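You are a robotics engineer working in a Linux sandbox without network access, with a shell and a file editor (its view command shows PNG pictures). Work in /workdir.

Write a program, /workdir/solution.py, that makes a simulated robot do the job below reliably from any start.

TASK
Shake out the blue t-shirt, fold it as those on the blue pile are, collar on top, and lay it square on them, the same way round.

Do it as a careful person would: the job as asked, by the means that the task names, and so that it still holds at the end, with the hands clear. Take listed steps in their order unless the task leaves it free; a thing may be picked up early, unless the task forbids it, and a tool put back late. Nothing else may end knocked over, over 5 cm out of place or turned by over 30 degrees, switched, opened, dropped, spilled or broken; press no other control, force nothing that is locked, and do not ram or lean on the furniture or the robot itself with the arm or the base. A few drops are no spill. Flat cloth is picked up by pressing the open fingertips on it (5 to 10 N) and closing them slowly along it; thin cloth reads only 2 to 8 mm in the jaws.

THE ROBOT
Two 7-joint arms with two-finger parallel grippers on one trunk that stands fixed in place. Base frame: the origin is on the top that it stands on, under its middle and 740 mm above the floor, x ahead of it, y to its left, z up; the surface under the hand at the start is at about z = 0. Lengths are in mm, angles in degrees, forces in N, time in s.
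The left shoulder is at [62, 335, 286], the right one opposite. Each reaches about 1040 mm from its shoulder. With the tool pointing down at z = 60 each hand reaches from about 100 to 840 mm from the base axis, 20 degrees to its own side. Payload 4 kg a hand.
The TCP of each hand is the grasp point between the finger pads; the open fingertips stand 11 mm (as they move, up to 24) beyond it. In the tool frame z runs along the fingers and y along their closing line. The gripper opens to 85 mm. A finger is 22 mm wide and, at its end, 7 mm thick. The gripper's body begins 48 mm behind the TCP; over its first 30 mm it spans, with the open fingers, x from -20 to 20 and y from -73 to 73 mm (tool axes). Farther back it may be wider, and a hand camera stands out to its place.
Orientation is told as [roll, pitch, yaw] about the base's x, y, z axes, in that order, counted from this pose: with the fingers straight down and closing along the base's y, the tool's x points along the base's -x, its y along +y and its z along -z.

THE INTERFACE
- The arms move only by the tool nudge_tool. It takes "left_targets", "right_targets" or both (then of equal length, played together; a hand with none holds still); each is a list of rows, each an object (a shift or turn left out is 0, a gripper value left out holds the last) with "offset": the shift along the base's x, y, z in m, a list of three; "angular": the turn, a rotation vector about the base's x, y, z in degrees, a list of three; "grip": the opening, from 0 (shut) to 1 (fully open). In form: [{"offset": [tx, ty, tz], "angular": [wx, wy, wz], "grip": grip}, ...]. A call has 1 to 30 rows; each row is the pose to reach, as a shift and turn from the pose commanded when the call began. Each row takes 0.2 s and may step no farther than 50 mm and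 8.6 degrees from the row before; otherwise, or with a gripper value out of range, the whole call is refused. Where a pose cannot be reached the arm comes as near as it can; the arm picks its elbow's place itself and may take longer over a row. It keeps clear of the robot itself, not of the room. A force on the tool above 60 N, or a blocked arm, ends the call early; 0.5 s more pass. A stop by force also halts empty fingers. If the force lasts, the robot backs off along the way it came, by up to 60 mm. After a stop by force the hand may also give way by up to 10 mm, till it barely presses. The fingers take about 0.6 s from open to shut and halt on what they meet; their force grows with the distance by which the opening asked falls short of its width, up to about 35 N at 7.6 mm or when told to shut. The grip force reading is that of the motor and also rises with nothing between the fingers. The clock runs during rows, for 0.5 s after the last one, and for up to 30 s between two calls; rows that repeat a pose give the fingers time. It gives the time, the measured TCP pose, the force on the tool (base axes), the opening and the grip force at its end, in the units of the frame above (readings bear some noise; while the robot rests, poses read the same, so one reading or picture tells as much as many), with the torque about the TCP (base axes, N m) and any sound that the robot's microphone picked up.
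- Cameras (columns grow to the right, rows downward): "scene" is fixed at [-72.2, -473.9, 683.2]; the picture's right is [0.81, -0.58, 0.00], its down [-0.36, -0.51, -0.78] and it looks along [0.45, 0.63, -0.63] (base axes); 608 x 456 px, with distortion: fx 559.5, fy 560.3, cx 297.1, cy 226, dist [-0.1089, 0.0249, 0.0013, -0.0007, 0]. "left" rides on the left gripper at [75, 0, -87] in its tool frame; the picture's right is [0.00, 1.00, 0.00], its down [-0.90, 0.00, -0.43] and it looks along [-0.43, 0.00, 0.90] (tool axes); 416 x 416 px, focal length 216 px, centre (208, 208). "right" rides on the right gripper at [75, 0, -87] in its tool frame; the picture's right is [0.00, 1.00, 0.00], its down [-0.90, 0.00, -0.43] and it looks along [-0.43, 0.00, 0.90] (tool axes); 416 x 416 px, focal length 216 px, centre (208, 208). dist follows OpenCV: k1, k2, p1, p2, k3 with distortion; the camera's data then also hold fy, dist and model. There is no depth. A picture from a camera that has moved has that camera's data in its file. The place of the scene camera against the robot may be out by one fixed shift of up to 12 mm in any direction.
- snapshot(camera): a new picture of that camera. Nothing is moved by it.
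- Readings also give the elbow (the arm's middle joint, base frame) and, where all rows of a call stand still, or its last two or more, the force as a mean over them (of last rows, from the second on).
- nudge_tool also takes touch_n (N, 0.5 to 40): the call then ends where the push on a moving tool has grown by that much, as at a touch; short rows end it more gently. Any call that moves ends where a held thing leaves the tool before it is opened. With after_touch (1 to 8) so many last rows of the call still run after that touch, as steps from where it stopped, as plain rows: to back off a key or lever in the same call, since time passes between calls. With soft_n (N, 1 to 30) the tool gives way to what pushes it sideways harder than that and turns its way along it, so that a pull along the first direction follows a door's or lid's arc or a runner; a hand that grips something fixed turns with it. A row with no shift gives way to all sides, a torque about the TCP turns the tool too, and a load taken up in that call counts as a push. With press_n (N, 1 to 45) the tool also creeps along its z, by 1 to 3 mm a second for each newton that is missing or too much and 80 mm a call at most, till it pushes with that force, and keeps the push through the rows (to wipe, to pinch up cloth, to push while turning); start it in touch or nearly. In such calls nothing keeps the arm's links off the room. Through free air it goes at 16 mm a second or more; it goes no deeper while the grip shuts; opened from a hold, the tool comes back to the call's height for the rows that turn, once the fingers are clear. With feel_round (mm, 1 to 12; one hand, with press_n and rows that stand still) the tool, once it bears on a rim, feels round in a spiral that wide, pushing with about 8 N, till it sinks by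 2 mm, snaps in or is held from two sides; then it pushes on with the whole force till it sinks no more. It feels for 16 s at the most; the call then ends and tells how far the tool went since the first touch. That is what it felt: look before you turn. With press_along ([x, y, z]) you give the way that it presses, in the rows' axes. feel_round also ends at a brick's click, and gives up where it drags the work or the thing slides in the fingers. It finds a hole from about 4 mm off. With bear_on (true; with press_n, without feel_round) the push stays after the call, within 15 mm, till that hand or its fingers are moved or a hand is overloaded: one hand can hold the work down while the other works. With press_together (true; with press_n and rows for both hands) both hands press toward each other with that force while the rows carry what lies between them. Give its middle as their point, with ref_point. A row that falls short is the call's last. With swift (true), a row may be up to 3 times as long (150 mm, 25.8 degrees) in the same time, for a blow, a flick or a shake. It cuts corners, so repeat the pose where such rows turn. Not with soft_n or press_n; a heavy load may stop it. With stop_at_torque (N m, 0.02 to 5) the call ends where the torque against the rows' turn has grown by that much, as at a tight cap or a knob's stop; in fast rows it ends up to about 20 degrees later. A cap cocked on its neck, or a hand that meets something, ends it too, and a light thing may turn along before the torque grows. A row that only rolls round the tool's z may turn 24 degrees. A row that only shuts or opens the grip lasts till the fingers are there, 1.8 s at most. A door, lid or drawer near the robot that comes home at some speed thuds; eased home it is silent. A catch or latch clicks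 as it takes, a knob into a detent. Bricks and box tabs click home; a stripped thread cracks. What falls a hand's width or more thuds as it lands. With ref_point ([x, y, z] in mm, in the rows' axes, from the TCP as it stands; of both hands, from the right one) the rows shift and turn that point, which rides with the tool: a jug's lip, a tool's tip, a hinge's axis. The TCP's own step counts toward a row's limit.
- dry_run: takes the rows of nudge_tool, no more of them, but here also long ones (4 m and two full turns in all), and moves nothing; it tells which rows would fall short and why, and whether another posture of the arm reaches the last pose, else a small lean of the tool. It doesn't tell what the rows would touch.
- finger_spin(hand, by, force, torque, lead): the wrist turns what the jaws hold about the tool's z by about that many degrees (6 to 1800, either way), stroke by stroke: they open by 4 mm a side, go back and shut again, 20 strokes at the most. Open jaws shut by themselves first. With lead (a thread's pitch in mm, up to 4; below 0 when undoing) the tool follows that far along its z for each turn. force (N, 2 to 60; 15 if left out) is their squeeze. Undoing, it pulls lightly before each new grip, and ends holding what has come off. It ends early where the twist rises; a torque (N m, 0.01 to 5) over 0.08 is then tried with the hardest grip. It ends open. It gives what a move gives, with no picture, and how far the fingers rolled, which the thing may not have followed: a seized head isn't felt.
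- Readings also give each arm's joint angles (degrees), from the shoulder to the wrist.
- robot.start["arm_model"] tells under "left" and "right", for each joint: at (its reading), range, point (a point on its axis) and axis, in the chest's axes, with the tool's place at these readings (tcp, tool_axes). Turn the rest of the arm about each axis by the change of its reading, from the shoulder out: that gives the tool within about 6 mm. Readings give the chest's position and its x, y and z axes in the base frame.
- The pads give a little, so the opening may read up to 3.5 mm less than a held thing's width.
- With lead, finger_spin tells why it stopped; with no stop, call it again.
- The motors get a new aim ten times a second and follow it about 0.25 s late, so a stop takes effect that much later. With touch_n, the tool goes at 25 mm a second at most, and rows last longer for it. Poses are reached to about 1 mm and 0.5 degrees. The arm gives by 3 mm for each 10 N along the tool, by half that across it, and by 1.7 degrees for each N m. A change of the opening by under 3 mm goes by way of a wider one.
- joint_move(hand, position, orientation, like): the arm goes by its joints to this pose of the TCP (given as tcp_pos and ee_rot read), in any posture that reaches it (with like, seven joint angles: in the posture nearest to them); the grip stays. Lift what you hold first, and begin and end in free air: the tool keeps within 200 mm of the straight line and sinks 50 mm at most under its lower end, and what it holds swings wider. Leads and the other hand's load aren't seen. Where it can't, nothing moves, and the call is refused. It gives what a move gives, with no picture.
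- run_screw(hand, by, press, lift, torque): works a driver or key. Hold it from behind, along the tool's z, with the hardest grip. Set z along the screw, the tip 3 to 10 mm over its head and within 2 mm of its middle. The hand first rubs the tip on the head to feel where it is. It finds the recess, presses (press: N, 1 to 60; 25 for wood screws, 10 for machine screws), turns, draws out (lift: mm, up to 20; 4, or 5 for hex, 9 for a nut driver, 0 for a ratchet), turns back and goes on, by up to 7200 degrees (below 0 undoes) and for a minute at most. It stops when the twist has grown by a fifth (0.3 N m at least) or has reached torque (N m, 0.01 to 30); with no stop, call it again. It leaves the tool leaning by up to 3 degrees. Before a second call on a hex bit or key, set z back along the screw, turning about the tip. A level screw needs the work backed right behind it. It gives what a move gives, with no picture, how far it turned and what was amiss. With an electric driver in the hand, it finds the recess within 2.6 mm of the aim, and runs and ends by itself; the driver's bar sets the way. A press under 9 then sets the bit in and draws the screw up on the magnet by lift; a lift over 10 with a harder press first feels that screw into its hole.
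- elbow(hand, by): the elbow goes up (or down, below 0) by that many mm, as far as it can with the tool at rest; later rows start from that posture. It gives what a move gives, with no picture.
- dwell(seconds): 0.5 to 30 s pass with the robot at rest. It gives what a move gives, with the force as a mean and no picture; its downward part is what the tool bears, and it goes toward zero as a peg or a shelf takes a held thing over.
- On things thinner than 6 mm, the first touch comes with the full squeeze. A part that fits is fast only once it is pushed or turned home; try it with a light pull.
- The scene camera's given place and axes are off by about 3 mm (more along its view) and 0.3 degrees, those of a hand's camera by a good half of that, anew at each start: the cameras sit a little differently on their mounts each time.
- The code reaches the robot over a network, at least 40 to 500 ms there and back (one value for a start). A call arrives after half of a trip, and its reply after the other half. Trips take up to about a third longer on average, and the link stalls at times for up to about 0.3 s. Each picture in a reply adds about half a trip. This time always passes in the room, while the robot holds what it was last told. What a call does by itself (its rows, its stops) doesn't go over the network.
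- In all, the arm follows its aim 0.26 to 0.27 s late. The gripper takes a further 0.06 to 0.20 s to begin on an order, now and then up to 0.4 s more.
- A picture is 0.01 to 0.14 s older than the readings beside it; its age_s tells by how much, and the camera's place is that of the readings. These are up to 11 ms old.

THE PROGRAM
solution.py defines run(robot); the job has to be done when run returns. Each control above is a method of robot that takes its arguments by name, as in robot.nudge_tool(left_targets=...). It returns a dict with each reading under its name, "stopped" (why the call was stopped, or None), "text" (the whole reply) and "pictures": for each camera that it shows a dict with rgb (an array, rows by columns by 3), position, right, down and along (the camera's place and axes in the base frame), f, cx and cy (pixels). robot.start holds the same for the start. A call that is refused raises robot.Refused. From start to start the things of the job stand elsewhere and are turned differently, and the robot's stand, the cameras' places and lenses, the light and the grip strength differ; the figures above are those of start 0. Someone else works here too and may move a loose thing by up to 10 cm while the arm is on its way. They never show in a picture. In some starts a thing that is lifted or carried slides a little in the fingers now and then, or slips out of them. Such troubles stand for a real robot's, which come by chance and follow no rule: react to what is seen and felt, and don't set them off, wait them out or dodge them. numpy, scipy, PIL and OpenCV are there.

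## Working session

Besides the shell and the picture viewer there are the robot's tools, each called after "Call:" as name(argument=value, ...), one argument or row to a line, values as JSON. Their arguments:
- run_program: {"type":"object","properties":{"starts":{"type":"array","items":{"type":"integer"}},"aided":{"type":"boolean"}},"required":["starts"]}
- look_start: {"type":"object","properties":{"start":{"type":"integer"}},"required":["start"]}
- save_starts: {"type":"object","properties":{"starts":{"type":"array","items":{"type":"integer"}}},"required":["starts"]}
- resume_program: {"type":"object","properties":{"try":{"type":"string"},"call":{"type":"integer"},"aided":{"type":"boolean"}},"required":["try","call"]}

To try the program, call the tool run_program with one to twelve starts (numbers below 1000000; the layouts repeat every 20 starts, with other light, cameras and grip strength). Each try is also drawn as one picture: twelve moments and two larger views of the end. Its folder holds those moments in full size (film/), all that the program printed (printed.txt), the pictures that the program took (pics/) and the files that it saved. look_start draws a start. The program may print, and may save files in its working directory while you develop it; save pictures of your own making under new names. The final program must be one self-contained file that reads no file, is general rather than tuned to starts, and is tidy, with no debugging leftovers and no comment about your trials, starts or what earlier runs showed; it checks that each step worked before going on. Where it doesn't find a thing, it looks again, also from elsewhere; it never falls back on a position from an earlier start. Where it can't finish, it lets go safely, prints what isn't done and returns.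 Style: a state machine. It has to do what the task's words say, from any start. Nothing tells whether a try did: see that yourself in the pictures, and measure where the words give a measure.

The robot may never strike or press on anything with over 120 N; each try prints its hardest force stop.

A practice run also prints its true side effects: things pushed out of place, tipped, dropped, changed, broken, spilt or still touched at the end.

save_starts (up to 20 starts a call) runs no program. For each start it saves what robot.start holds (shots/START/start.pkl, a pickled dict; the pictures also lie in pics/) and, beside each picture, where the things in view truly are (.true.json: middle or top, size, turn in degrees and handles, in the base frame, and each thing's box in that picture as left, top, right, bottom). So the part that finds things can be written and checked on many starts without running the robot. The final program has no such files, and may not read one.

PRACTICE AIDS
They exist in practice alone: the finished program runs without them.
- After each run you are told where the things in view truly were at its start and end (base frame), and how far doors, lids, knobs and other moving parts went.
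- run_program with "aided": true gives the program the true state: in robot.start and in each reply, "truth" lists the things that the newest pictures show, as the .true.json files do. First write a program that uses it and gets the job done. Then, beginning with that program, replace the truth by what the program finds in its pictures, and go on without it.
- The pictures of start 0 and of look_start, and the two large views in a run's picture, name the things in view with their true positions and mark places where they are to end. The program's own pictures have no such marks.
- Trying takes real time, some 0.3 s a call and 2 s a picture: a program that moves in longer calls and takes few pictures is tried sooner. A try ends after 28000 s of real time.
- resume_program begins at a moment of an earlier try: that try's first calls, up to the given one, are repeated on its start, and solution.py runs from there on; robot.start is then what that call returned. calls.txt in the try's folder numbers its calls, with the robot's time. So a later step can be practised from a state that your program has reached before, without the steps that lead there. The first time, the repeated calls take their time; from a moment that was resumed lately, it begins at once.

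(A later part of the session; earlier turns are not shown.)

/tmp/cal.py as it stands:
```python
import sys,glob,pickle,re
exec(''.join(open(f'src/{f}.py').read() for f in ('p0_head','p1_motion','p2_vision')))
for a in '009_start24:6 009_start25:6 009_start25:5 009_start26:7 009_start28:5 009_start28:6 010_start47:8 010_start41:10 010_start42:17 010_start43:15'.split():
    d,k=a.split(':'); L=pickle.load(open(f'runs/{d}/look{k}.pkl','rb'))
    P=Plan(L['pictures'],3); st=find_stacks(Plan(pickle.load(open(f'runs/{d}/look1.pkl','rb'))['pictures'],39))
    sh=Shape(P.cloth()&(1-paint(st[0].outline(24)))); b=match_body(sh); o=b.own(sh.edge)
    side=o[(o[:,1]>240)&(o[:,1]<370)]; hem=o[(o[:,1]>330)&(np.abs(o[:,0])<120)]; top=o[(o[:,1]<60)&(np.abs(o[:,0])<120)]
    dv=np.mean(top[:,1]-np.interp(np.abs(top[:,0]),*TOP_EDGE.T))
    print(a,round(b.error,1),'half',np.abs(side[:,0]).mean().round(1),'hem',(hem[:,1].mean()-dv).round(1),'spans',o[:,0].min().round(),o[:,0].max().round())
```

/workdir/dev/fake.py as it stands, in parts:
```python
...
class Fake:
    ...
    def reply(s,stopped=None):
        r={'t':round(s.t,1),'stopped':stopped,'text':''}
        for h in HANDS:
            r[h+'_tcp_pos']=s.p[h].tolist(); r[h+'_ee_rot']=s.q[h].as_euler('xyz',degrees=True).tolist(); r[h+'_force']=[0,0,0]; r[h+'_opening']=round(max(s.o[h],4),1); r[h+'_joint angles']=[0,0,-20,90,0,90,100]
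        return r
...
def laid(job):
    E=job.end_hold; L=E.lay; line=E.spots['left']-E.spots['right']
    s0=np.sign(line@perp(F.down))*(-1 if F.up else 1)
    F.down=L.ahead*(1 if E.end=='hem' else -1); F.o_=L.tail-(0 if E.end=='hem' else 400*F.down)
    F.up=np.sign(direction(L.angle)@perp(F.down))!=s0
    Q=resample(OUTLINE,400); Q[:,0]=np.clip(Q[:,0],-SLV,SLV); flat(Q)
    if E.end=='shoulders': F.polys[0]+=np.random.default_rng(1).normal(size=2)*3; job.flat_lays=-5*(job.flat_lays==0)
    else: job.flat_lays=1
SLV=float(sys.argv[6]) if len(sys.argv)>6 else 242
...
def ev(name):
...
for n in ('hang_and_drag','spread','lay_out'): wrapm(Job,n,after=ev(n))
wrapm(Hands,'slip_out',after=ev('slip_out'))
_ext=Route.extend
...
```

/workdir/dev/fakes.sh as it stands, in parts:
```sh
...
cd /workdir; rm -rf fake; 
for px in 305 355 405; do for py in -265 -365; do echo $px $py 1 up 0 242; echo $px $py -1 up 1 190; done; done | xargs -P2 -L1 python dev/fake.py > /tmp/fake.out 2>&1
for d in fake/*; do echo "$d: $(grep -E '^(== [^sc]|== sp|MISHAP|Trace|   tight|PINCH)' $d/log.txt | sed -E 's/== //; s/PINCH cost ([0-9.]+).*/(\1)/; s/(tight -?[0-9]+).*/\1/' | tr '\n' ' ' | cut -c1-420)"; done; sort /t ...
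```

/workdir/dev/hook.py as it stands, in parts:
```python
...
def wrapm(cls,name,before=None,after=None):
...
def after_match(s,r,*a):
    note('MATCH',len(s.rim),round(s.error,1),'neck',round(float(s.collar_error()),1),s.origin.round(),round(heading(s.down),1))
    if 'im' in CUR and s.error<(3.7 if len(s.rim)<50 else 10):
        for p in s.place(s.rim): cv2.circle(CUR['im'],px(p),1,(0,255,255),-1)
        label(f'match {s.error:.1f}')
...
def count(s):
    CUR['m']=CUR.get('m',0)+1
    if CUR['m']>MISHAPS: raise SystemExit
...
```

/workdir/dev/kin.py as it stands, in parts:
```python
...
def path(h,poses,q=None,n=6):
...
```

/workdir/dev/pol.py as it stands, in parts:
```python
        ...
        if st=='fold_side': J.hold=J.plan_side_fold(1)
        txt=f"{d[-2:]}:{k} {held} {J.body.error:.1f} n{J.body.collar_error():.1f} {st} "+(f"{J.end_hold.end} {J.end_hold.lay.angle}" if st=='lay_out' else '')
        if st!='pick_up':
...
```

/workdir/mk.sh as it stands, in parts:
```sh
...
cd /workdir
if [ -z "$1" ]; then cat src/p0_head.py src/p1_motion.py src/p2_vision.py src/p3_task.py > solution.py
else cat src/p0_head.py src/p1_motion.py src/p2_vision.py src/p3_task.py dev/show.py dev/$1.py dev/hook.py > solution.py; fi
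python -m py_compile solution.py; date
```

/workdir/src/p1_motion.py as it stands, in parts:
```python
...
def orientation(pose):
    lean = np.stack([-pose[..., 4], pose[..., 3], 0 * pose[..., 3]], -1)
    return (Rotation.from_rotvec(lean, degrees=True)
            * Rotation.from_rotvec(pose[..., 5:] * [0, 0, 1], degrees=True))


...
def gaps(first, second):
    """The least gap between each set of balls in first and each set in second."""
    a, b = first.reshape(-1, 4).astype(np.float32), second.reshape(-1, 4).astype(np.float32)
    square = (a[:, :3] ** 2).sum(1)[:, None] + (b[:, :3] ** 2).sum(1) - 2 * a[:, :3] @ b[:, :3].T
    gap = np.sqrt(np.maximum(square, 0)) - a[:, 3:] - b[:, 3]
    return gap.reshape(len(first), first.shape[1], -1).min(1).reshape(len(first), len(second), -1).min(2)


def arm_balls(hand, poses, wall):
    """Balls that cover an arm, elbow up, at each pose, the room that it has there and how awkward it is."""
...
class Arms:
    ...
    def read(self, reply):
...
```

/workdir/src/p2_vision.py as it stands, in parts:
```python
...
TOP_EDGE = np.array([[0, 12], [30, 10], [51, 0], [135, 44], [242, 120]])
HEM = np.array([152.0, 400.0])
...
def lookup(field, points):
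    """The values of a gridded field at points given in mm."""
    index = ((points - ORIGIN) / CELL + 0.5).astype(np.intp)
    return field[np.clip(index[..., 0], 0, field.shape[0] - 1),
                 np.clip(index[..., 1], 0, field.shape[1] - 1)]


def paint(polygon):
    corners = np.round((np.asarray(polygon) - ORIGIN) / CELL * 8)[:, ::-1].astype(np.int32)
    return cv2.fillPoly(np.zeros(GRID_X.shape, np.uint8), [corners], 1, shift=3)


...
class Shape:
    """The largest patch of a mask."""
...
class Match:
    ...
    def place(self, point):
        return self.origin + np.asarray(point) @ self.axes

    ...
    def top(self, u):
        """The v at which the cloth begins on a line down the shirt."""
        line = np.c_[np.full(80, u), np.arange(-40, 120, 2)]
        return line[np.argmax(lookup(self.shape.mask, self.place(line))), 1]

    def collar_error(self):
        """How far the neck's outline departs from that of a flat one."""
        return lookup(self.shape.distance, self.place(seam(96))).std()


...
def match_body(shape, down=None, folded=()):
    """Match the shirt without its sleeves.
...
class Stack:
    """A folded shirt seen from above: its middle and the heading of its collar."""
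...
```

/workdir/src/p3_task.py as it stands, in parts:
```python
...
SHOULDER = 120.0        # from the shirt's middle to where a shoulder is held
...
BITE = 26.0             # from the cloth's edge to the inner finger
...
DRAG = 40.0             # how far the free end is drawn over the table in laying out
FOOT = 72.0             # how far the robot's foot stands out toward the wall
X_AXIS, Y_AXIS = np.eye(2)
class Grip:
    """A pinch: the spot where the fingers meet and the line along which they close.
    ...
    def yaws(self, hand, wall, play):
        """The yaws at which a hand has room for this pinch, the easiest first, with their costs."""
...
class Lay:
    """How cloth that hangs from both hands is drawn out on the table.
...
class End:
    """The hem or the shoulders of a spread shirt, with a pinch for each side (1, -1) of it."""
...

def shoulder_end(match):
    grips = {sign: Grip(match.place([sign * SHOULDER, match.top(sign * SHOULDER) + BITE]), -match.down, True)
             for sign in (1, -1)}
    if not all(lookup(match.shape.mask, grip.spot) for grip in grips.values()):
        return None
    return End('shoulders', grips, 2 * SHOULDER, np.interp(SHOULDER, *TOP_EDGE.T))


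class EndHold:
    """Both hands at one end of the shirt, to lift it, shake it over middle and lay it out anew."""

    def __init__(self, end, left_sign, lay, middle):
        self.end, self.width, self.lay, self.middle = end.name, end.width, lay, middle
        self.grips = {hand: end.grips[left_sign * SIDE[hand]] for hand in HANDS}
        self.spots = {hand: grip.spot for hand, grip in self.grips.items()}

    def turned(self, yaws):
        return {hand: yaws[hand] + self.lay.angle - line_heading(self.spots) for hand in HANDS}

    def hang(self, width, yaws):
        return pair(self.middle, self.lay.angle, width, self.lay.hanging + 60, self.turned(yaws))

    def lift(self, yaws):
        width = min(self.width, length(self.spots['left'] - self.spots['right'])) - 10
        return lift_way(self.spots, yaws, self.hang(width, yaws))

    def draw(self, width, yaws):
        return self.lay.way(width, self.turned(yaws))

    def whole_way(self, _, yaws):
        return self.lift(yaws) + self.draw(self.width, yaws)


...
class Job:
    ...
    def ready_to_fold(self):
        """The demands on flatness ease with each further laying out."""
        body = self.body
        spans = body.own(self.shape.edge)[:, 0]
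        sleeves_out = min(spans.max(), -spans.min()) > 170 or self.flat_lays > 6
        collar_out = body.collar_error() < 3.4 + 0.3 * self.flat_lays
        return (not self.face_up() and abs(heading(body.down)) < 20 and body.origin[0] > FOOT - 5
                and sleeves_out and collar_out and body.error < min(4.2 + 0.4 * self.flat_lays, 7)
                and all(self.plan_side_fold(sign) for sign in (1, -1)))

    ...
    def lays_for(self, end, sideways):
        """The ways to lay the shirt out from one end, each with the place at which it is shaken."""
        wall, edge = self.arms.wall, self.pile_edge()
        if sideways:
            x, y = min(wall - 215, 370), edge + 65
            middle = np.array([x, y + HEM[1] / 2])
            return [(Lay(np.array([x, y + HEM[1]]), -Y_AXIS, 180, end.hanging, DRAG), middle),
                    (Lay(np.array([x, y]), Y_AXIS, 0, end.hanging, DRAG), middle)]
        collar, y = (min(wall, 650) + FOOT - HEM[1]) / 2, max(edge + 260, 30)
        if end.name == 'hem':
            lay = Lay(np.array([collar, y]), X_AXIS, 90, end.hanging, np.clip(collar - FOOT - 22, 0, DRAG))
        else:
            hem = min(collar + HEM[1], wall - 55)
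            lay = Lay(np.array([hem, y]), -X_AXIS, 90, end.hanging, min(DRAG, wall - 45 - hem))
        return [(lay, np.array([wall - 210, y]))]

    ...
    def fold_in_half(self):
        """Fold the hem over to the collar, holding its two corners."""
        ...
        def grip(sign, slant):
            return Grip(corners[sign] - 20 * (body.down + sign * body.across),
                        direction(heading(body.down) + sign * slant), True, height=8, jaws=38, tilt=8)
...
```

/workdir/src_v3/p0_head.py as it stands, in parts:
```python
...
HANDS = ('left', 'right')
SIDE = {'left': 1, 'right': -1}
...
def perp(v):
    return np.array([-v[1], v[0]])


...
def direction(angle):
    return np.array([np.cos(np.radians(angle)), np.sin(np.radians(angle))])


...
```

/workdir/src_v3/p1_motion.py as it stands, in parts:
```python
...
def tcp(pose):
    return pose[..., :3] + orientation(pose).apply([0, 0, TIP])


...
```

View /tmp/a.jpg

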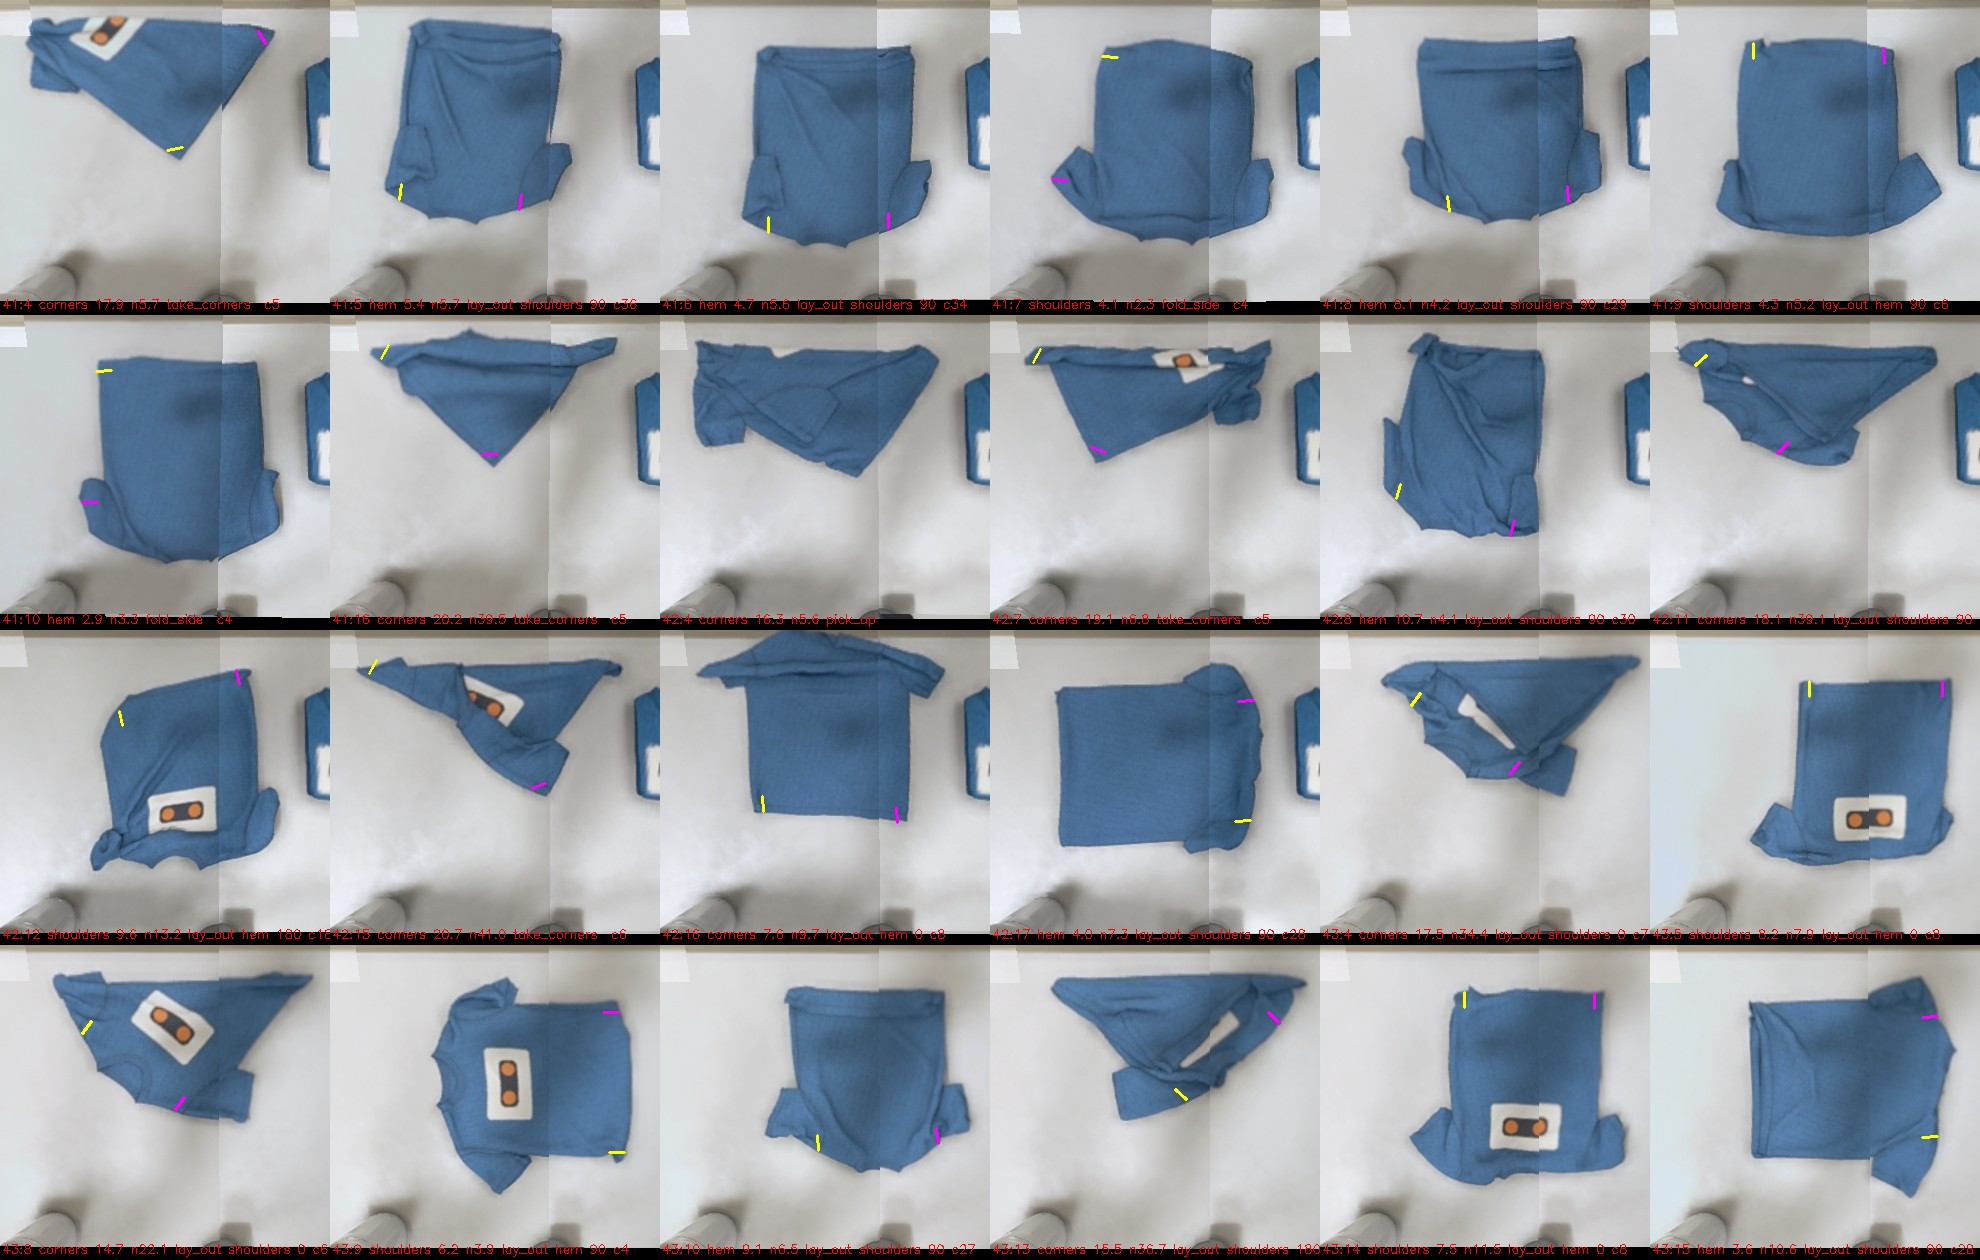

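View /tmp/b.jpg

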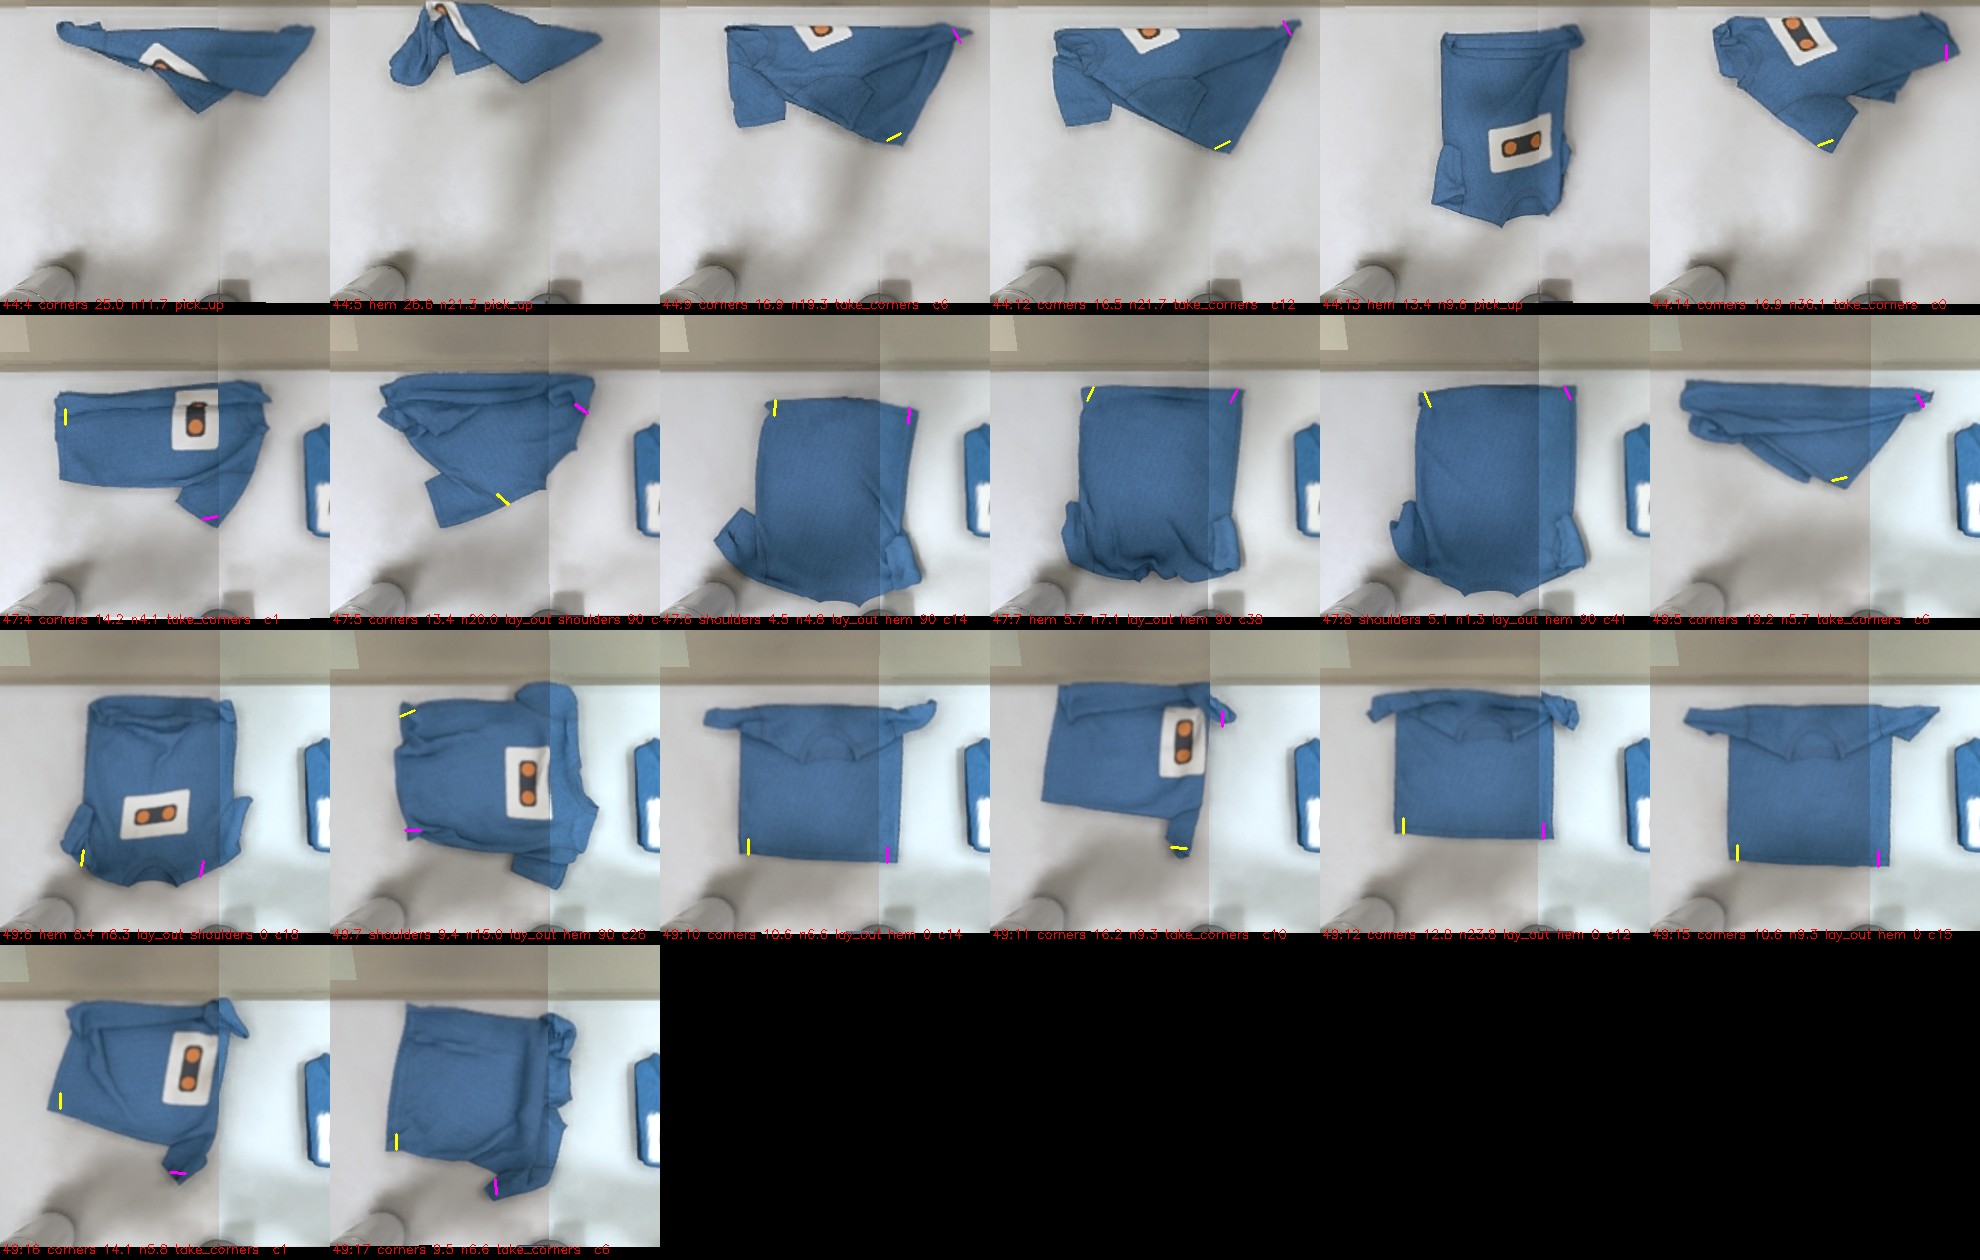

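```bash
cd /workdir && python - <<'E'
def sub(s,a,b):
    assert s.count(a)==1,(s.count(a),a)
    return s.replace(a,b)
p='src/p3_task.py'; s=open(p).read()
a=s.index("def shoulder_end(match):"); b=s.index("class EndHold:")
s=s[:a]+'''def shoulder_end(match):
    for u in (SHOULDER, SHOULDER - 12, SHOULDER - 24):
        tops = {sign: match.top(sign * u) for sign in (1, -1)}
        grips = {sign: Grip(match.place([sign * u, top + BITE]), -match.down, True) for sign, top in tops.items()}
        if max(tops.values()) < 85 and all(lookup(match.shape.distance, grip.spot) < -6 for grip in grips.values()):
            return End('shoulders', grips, 2 * SHOULDER, np.interp(u, *TOP_EDGE.T))
    return None


'''+s[b:]
s=sub(s,'''            hem = min(collar + HEM[1], wall - 55)
            lay = Lay(np.array([hem, y]), -X_AXIS, 90, end.hanging, min(DRAG, wall - 45 - hem))
''','''            hem = min(collar + HEM[1], max(wall - 85, FOOT + HEM[1]))
            lay = Lay(np.array([hem, y]), -X_AXIS, 90, end.hanging, np.clip(wall - 62 - hem, 0, DRAG))
''')
s=sub(s,"body.error < min(4.2 + 0.4 * self.flat_lays, 7)","body.error < 7 and body.shortfall() < 2 + 0.4 * self.flat_lays")
open(p,'w').write(s)
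p='src/p2_vision.py'; s=open(p).read()
s=sub(s,'''    def collar_error(self):''','''    def shortfall(self):
        """How far the cloth falls short of the flat outline, as pleats and tucks make it."""
        return np.maximum(lookup(self.shape.distance, self.place(self.rim)), 0).mean()

    def collar_error(self):''')
open(p,'w').write(s)
s=open('dev/hook.py').read()
s=s.replace("'neck',round","'short',round(float(s.shortfall()),1),'neck',round")
open('dev/hook.py','w').write(s)
s=open('dev/pol.py').read()
s=s.replace("{J.body.error:.1f} n","{J.body.error:.1f} s{J.body.shortfall():.1f} n")
open('dev/pol.py','w').write(s)
s=open('dev/fake.py').read()
s=s.replace("job.flat_lays=-5*(job.flat_lays==0)","job.flat_lays=-5*(job.flat_lays<=0)").replace("else: job.flat_lays=1","else: job.flat_lays=2")
s=s.replace("wrapm(Hands,'slip_out',after=ev('slip_out'))","wrapm(Hands,'slip_out',after=ev('slip_out')); wrapm(Hands,'stroke_out',after=ev('slip_out'))")
s=s.replace("'_joint angles']=[0,0,-20,90,0,90,100]","'_joint angles']=[0,0,-20,90,0,90,100]")
open('dev/fake.py','w').write(s)
E
sed -i "s/print(a,round(b.error,1),/print(a,round(b.error,1),'short',b.shortfall().round(1),'neck',b.collar_error().round(1),/; s/010_start43:15'/010_start43:15 010_start41:7 010_start41:9 010_start41:6 010_start47:6 010_start47:7 009_start33:11 009_start24:5'/" /tmp/cal.py; python /tmp/cal.py; ./mk.sh v4; dev/fakes.sh
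```

```text
009_start24:6 2.8 short 0.7 neck 1.6 half 153.7 hem 400.2 spans -205.0 186.0
009_start25:6 3.2 short 2.7 neck 5.0 half 151.0 hem 391.3 spans -223.0 201.0
009_start25:5 3.5 short 2.5 neck 3.3 half 152.6 hem 392.7 spans -237.0 217.0
009_start26:7 2.6 short 2.1 neck 1.9 half 150.9 hem 394.1 spans -193.0 213.0
009_start28:5 3.2 short 1.8 neck 2.1 half 147.5 hem 403.1 spans -186.0 245.0
009_start28:6 3.3 short 0.1 neck 1.8 half 153.1 hem 408.0 spans -192.0 191.0
010_start47:8 5.1 short 0.2 neck 1.3 half 157.4 hem 413.6 spans -186.0 204.0
010_start41:10 2.9 short 1.2 neck 3.3 half 153.3 hem 396.4 spans -189.0 201.0
010_start42:17 4.0 short 0.9 neck 7.3 half 153.8 hem 401.6 spans -191.0 177.0
010_start43:15 3.6 short 3.3 neck 10.6 half 150.0 hem 391.5 spans -193.0 237.0
010_start41:7 4.1 short 3.9 neck 2.0 half 151.0 hem 387.9 spans -199.0 231.0
010_start41:9 4.3 short 3.6 neck 5.2 half 150.8 hem 389.5 spans -233.0 204.0
010_start41:6 4.7 short 4.4 neck 5.6 half 147.5 hem 388.0 spans -193.0 168.0
010_start47:6 4.5 short 2.6 neck 4.8 half 147.7 hem 404.6 spans -187.0 227.0
010_start47:7 5.7 short 3.1 neck 7.1 half 156.3 hem 389.7 spans -169.0 188.0
009_start33:11 5.2 short 5.4 neck 1.9 half 146.9 hem 380.6 spans -189.0 200.0
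009_start24:5 6.0 short 5.4 neck 3.6 half 142.4 hem 397.2 spans -176.0 225.0
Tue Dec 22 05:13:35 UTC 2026
fake/f305_265_-1_up_start1: prepare lay_out shoulders 0 (3.7) lay_out hem 90 (13.7) fold_side (17.1) fold_side (13.6) fold_in_half (61.5) place (24.6) 
fake/f305_265_1_up_start0: prepare lay_out shoulders 180 (12.3) lay_out hem 90 (18.6) fold_side (24.3) fold_side (14.5) fold_in_half (61.1) place (24.6) 
fake/f305_365_-1_up_start1: prepare lay_out shoulders 0 (4.2) lay_out hem 90 (12.6) fold_side (12.9) fold_side (12.0) fold_in_half (62.7) place (23.2) 
fake/f305_365_1_up_start0: prepare lay_out shoulders 180 (6.6) lay_out hem 90 (16.4) fold_side (16.9) fold_side (14.7) fold_in_half (62.8) place (23.2) 
fake/f355_265_-1_up_start1: prepare lay_out shoulders 0 (5.1) lay_out hem 90 (5.7) fold_side (9.6) fold_side (7.4) fold_in_half (24.9) place (23.1) 
fake/f355_265_1_up_start0: prepare lay_out shoulders 180 (14.9) lay_out hem 90 (9.7) fold_side (8.9) fold_side (9.3) fold_in_half (24.9) place (23.1) 
fake/f355_365_-1_up_start1: prepare lay_out shoulders 0 (5.3) lay_out hem 90 (4.8) fold_side (8.7) fold_side (7.8) fold_in_half (25.8) place (22.2) 
fake/f355_365_1_up_start0: prepare lay_out shoulders 180 (7.2) lay_out hem 90 (7.3) fold_side (8.2) fold_side (8.9) fold_in_half (25.6) place (22.3) 
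fake/f405_265_-1_up_start1: prepare lay_out shoulders 0 (5.0) lay_out hem 90 (4.7) fold_side (5.0) fold_side (4.2) fold_in_half (14.4) place (22.8) 
fake/f405_265_1_up_start0: prepare lay_out shoulders 180 (12.8) lay_out hem 90 (8.1) fold_side (5.0) fold_side (5.2) fold_in_half (15.2) place (22.8) 
fake/f405_365_-1_up_start1: prepare lay_out shoulders 0 (6.8) lay_out hem 90 (4.1) fold_side (4.8) fold_side (4.3) fold_in_half (14.9) place (23.1) 
fake/f405_365_1_up_start0: prepare lay_out shoulders 180 (9.1) lay_out hem 90 (6.6) fold_side (4.6) fold_side (4.7) fold_in_half (15.0) place (23.0) 
     12 The folded shirt lies square on the pile.
```

```bash
cd /workdir && cat > dev/half.py <<'E'
import sys,itertools
exec(''.join(open(f'src/{f}.py').read() for f in ('p0_head','p1_motion','p2_vision','p3_task')))
sys.path.insert(0,'dev'); import kin
class R:
    start={h+k:v for h in HANDS for k,v in (('_tcp_pos',np.array([295,SIDE[h]*175,478.])),('_ee_rot',[0,0,0]))}
class Stop(Exception): pass
def show(hold,wall,v):
    if not hold: return 'NONE'
    steps=[hold.down]+hold.onward
    if v:
        Q={h:kin.path(h,[(tcp(p),orientation(p)) for p in [np.array([295,SIDE[h]*175,455,0,0,0.]),steps[0][h]+[0,0,110,0,0,0]]+[s[h] for s in steps]],[20,-3,-20,78,0,105,145],n=12)[2:] for h in HANDS}
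        for i,s in enumerate(steps):
            B={h:arm_balls(h,s[h][None],wall) for h in HANDS}
            print('   ',*(f"{s[h].round().astype(int).tolist()} r{B[h][1][0]:.0f} s{B[h][2][0]:.1f} q{Q[h][i][0].round().astype(int).tolist()}{'!' if Q[h][i][1]>.01 else ''}" for h in HANDS),'gap',round(float(gaps(B['left'][0],B['right'][0])[0,0])))
    return f"{hold.cost:.0f}/{hold.yaws['left']:.0f}"
def case(wall,x,y,a,py=-265,v=False):
    J=Job(R); J.arms.wall=wall; J.pile=Stack(np.array([wall-220.,py]),1.)
    d=direction(a); o=np.array([x,y])-400*d; ax=np.array([perp(d),d])
    J.shape=Shape(paint(o+np.array([[0,12],[51,0],[90,20],[90,402],[-90,402],[-90,20],[-51,0]])@ax)); J.body=match_body(J.shape,d,[1,-1])
    out=[]
    def grab(hold): out.append(show(hold,wall,v)); raise Stop
    J.turn_over=grab; J.hands.pinch=grab
    try: J.fold_in_half()
    except Stop: pass
    J.shape=Shape(paint(o+np.array([[0,12],[51,0],[90,20],[90,213],[-90,213],[-90,20],[-51,0]])@ax))
    try: J.place()
    except Stop: pass
    except Mishap: out.append('NOPLACE')
    return out
if __name__=='__main__':
    case(525,498,85,0,v=True); case(625,548,85,0,v=True)
    for wall,xs in ((525,(470,485,498,510)),(575,(490,525,550)),(625,(510,550,580))):
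        for x in xs: print(wall,x,[ ' '.join(case(wall,x,y,a,py)) for y,py in ((30,-365),(95,-265)) for a in (-7,0,7)])
E
python dev/half.py
```

```text
    [492, 168, 8, -24, 35, 135] r6 s4.5 q[12, 50, 23, 134, -115, 59, 160] [492, 4, 8, -24, -35, -135] r6 s7.0 q[48, 52, 31, 128, -134, 55, 140] gap 134
    [464, 155, 71, -20, 10, 131] r27 s0.1 q[51, 30, 39, 131, -85, 21, 110] [464, 17, 71, -20, -20, -131] r28 s0.2 q[66, 37, 38, 120, -93, 24, 97] gap 31
    [408, 155, 132, -10, 20, 116] r70 s0.0 q[46, 18, 43, 129, -56, 38, 103] [408, 17, 132, -10, -20, -116] r70 s0.0 q[72, 28, 46, 116, -58, 37, 77] gap 29
    [312, 155, 162, 0, 20, 90] r69 s0.0 q[50, 6, 40, 132, -35, 45, 105] [311, 17, 163, -10, -30, -90] r61 s0.0 q[70, 12, 32, 133, -70, 24, 113] gap 40
    [215, 155, 140, 10, 20, 64] r22 s0.4 q[45, 5, 32, 140, -35, 46, 129] [215, 18, 141, -10, -20, -64] r51 s0.0 q[102, 10, 40, 135, -25, 16, 75] gap 40
    [159, 155, 86, 30, 10, 49] r51 s0.0 q[34, 26, 13, 135, -33, 51, 138] [159, 18, 87, 0, -10, -49] r50 s0.0 q[91, 20, 25, 129, -30, 25, 89] gap 38
    [144, 155, 28, 30, 10, 45] r27 s0.3 q[16, 38, -13, 138, -29, 31, 136] [144, 18, 28, 10, -10, -45] r28 s0.0 q[65, 31, 1, 129, -44, 20, 113] gap 30
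    [302, 156, 16, 7, 21, 90] r38 s0.1 q[-3, 36, -19, 136, -43, 16, 120] [302, 16, 16, 7, -28, -90] r54 s0.1 q[10, 45, -33, 127, -52, 6, 108] gap 37
    [258, 156, 90, 10, 20, 90] r33 s0.1 q[-1, 20, -17, 137, -31, 32, 102] [258, 16, 90, 10, -30, -90] r72 s0.0 q[11, 31, -33, 130, -48, 18, 98] gap 39
    [208, 156, 190, 10, 20, 90] r49 s0.0 q[-4, -3, -19, 134, -28, 56, 92] [208, 16, 190, 0, -30, -90] r51 s0.0 q[19, 4, -32, 133, -42, 25, 74] gap 42
    [188, 156, 263, 10, 20, 90] r93 s0.0 q[-4, -13, -17, 126, -26, 74, 87] [188, 16, 263, -10, -20, -90] r82 s0.0 q[24, -6, -43, 120, -4, 43, 25] gap 28
    [431, -193, 263, 0, 20, 91] r30 s0.0 q[34, 38, -27, 64, 5, 65, 33] [433, -333, 263, -20, -20, -89] r54 s0.0 q[14, 1, 39, 118, -33, 55, 133] gap 28
    [431, -193, 201, 0, 20, 91] r30 s0.0 q[34, 40, -27, 72, 6, 55, 34] [433, -333, 201, -20, -20, -89] r54 s0.0 q[7, 7, 34, 126, -44, 48, 148] gap 28
    [386, -194, 193, 10, 20, 91] r24 s0.0 q[31, 43, -31, 71, 1, 60, 36] [388, -334, 193, -10, -20, -89] r81 s0.0 q[0, 8, 27, 123, -32, 54, 137] gap 28
    [321, -195, 157, 10, 20, 91] r89 s0.0 q[34, 40, -31, 83, 0, 49, 32] [323, -335, 157, -10, -20, -89] r45 s0.0 q[-10, 5, 21, 136, -34, 47, 147] gap 28
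    [256, -196, 97, 0, 20, 91] r114 s0.0 q[51, 36, -20, 101, 8, 26, 17] [258, -336, 97, 0, -30, -89] r27 s0.3 q[-43, 21, -3, 138, -31, 46, 158] gap 39
    [231, -196, 66, -10, 10, 91] r57 s0.0 q[74, 39, -3, 97, 17, 33, -1] [233, -336, 66, 10, -30, -89] r40 s0.0 q[-57, 32, -26, 135, -10, 40, 131] gap 30
    [542, 168, 8, -9, 21, 135] r20 s0.0 q[3, 43, -4, 109, -47, 23, 82] [542, 4, 8, -9, -20, -135] r20 s0.0 q[24, 47, -4, 99, -34, 20, 49] gap 89
    [514, 155, 71, 0, 20, 131] r32 s0.0 q[11, 37, 5, 103, -35, 44, 68] [514, 17, 71, -10, -10, -131] r54 s0.0 q[46, 40, 15, 95, -22, 34, 31] gap 31
    [458, 155, 132, 0, 20, 116] r98 s0.0 q[10, 25, 3, 110, -30, 46, 77] [458, 17, 132, -10, -20, -116] r120 s0.0 q[36, 27, 2, 108, -26, 28, 51] gap 32
    [362, 155, 162, 10, 20, 90] r115 s0.0 q[6, 19, -4, 114, -25, 56, 95] [361, 17, 163, -10, -20, -90] r135 s0.0 q[42, 16, -2, 119, -16, 25, 60] gap 26
    [265, 155, 140, 10, 20, 64] r62 s0.0 q[1, 12, -14, 132, -27, 45, 122] [265, 18, 141, -10, -20, -64] r71 s0.0 q[53, 12, -5, 131, -4, 15, 62] gap 40
    [209, 155, 86, 20, 10, 49] r56 s0.0 q[6, 23, -23, 133, -15, 40, 115] [209, 18, 87, -10, -10, -49] r75 s0.0 q[77, 20, 6, 130, 13, 18, 47] gap 38
    [194, 155, 28, 20, 10, 45] r28 s0.3 q[4, 35, -28, 138, -7, 23, 112] [194, 18, 28, -10, -10, -45] r48 s0.0 q[83, 30, 11, 134, 17, 5, 44] gap 44
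    [352, 156, 16, 7, 21, 90] r57 s0.0 q[0, 37, -13, 127, -37, 24, 115] [352, 16, 16, 7, -28, -90] r54 s0.0 q[13, 44, -23, 119, -46, 16, 105] gap 37
    [308, 156, 90, 10, 20, 90] r79 s0.0 q[2, 23, -12, 129, -29, 37, 102] [308, 16, 90, 0, -30, -90] r69 s0.0 q[9, 31, -36, 130, -49, 8, 100] gap 42
    [258, 156, 190, 10, 20, 90] r85 s0.0 q[0, 4, -13, 128, -25, 56, 92] [258, 16, 190, -10, -20, -90] r94 s0.0 q[60, 5, 2, 126, -5, 26, 35] gap 28
    [238, 156, 263, 10, 20, 90] r120 s0.0 q[0, -5, -13, 121, -24, 72, 87] [238, 16, 263, -10, -20, -90] r126 s0.0 q[62, -3, 0, 118, -1, 42, 28] gap 28
    [531, -193, 263, 0, 20, 91] r30 s0.0 q[35, 48, -16, 41, -2, 77, 44] [533, -333, 263, -20, -20, -89] r54 s0.0 q[22, 17, 52, 104, -46, 64, 139] gap 28
    [531, -193, 201, 0, 20, 91] r30 s0.0 q[34, 49, -17, 51, -2, 67, 46] [533, -333, 201, -20, -20, -89] r54 s0.0 q[8, 20, 34, 111, -49, 53, 145] gap 28
    [486, -194, 193, 10, 20, 91] r24 s0.0 q[33, 52, -20, 49, -6, 74, 46] [488, -334, 193, -10, -20, -89] r87 s0.0 q[1, 19, 24, 108, -36, 58, 133] gap 28
    [421, -195, 157, 10, 20, 91] r89 s0.0 q[34, 47, -21, 67, -7, 60, 44] [423, -335, 157, -10, -20, -89] r83 s0.0 q[-11, 15, 12, 121, -35, 48, 139] gap 28
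    [356, -196, 97, 10, 20, 91] r136 s0.0 q[37, 46, -22, 82, -7, 44, 42] [358, -336, 97, -10, -20, -89] r41 s0.0 q[-35, 18, -10, 135, -38, 32, 150] gap 28
    [331, -196, 66, 0, 20, 91] r112 s0.0 q[48, 42, -14, 95, -3, 27, 34] [333, -336, 66, -10, -30, -89] r31 s0.2 q[-70, 37, -43, 136, -16, 23, 138] gap 42
525 470 ['33/128 22/83', '29/135 25/90', '31/142 20/97', '31/128 23/83', '32/135 26/90', '31/142 25/97']
525 485 ['58/128 22/83', '44/135 23/90', '57/142 18/97', '49/128 23/83', '43/135 25/90', '57/142 24/97']
525 498 ['74/140 22/83', '62/135 23/90', 'NONE 17/97', '64/140 22/83', '59/135 24/90', '76/154 24/97']
525 510 ['NONE 22/83', '95/147 22/90', 'NONE 17/97', 'NONE 22/83', '87/147 23/90', 'NONE 23/97']
575 490 ['19/128 22/83', '16/135 24/90', '16/142 18/97', '18/128 21/83', '17/135 24/90', '15/142 23/97']
575 525 ['33/128 22/83', '31/135 23/90', '31/142 17/97', '28/128 21/83', '30/135 23/90', '30/142 21/97']
575 550 ['63/140 22/83', '59/135 22/90', '65/154 15/97', '57/140 21/83', '56/135 23/90', '65/154 20/97']
625 510 ['12/128 23/83', '12/135 23/90', '13/142 17/97', '13/128 21/83', '12/135 22/90', '12/142 22/97']
625 550 ['16/128 23/83', '16/135 22/90', '16/142 16/97', '16/128 21/83', '15/135 22/90', '16/142 19/97']
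625 580 ['32/128 23/83', '26/135 22/90', '32/142 15/97', '30/128 21/83', '26/135 22/90', '33/142 18/97']
```

```bash
cd /workdir && cat > /tmp/h2.py <<'E'
import sys; sys.argv=['x']; src=open('dev/half.py').read().split("if __name__")[0]
for sl in (60,75,90):
    exec(src.replace("open(f'src/{f}.py').read()","open(f'src/{f}.py').read().replace('(45, 33, 57)','(%d,)')"%sl))
    print('slant',sl)
    if sl==75: case(525,498,85,0,v=True)
    for wall,xs in ((525,(470,485,498,510)),(575,(525,)),(625,(550,))):
        for x in xs: print(wall,x,[ case(wall,x,y,a,py)[0] for y,py in ((30,-365),(95,-265)) for a in (-7,0,7)])
E
python /tmp/h2.py | grep -v "^    \[[0-9]*, -[13]"
```

```text
slant 60
525 470 ['36/143', '32/150', '34/157', '37/143', '32/150', '33/157']
525 485 ['51/143', '50/150', '51/157', '48/143', '49/150', '51/157']
525 498 ['72/143', '72/150', '75/157', '65/143', '71/150', '75/157']
525 510 ['NONE', '88/150', 'NONE', 'NONE', '85/150', 'NONE']
575 525 ['30/143', '27/150', '29/157', '28/143', '28/150', '30/157']
625 550 ['15/143', '13/150', '14/157', '15/143', '15/150', '16/157']
slant 75
    [484, 173, 8, -32, 17, 165] r8 s10.3 q[45, 52, 44, 143, -139, 56, 130] [484, -1, 8, -32, -17, -165] r11 s4.3 q[37, 45, -8, 126, -29, -29, 3] gap 91
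    [464, 155, 71, -30, 0, 158] r28 s0.8 q[76, 38, 56, 135, -114, 16, 99] [464, 17, 71, -30, -10, -158] r29 s0.3 q[71, 36, 29, 120, -51, 0, 22] gap 30
    [408, 155, 132, -20, 10, 133] r54 s0.0 q[77, 18, 62, 135, -56, 23, 78] [408, 17, 132, -10, -20, -133] r58 s0.0 q[51, 23, 16, 116, -38, 27, 42] gap 37
    [312, 155, 162, -10, 10, 90] r51 s0.0 q[104, -3, 73, 136, -1, 31, 59] [311, 17, 163, 10, -30, -90] r100 s0.0 q[28, 21, -3, 118, -45, 44, 93] gap 28
    [215, 155, 140, 10, 10, 47] r49 s0.0 q[89, 9, 69, 136, -28, 50, 133] [215, 18, 141, 10, -20, -47] r104 s0.0 q[37, 17, -13, 124, -31, 35, 108] gap 33
    [159, 155, 86, 20, 0, 22] r47 s0.0 q[63, 21, 31, 136, -29, 48, 149] [159, 18, 87, 10, -10, -22] r62 s0.0 q[48, 24, -17, 125, -14, 29, 106] gap 32
    [144, 155, 28, 20, 0, 15] r19 s0.5 q[34, 31, -9, 140, -20, 26, 142] [144, 18, 28, 10, -10, -15] r29 s0.0 q[48, 33, -21, 129, -7, 15, 107] gap 29
    [302, 156, 16, 7, 21, 90] r38 s0.1 q[-3, 36, -19, 136, -43, 16, 120] [302, 16, 16, 7, -28, -90] r54 s0.1 q[10, 45, -33, 127, -52, 6, 108] gap 37
    [258, 156, 90, 10, 20, 90] r33 s0.1 q[-1, 20, -17, 137, -31, 32, 102] [258, 16, 90, 10, -30, -90] r72 s0.0 q[11, 31, -33, 130, -48, 18, 98] gap 39
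    [208, 156, 190, 10, 20, 90] r49 s0.0 q[-4, -3, -19, 134, -28, 56, 92] [208, 16, 190, 0, -30, -90] r51 s0.0 q[19, 4, -32, 133, -42, 25, 74] gap 42
    [188, 156, 263, 10, 20, 90] r93 s0.0 q[-4, -13, -17, 126, -26, 74, 87] [188, 16, 263, -10, -20, -90] r82 s0.0 q[24, -6, -43, 120, -4, 43, 25] gap 28
525 470 ['30/158', '28/165', '28/172', '32/158', '29/165', '27/172']
525 485 ['43/158', '37/165', '43/172', '44/158', '38/165', '43/172']
525 498 ['64/158', '56/165', '59/172', 'NONE', '60/165', '57/172']
525 510 ['NONE', 'NONE', 'NONE', 'NONE', 'NONE', 'NONE']
575 525 ['28/158', '26/165', '28/172', '30/158', '26/165', '27/172']
625 550 ['13/158', '12/165', '13/172', '14/158', '12/165', '13/172']
slant 90
525 470 ['26/173', '21/180', '24/187', '32/173', '25/180', '22/187']
525 485 ['40/173', '32/180', '34/187', '45/173', '36/180', '31/187']
525 498 ['46/173', '46/180', '43/187', '51/173', '47/180', '44/187']
525 510 ['64/173', '51/180', '60/187', 'NONE', '56/180', '57/187']
575 525 ['22/173', '20/180', '21/187', '24/173', '20/180', '20/187']
625 550 ['11/173', '11/180', '11/187', '12/173', '11/180', '11/187']
```

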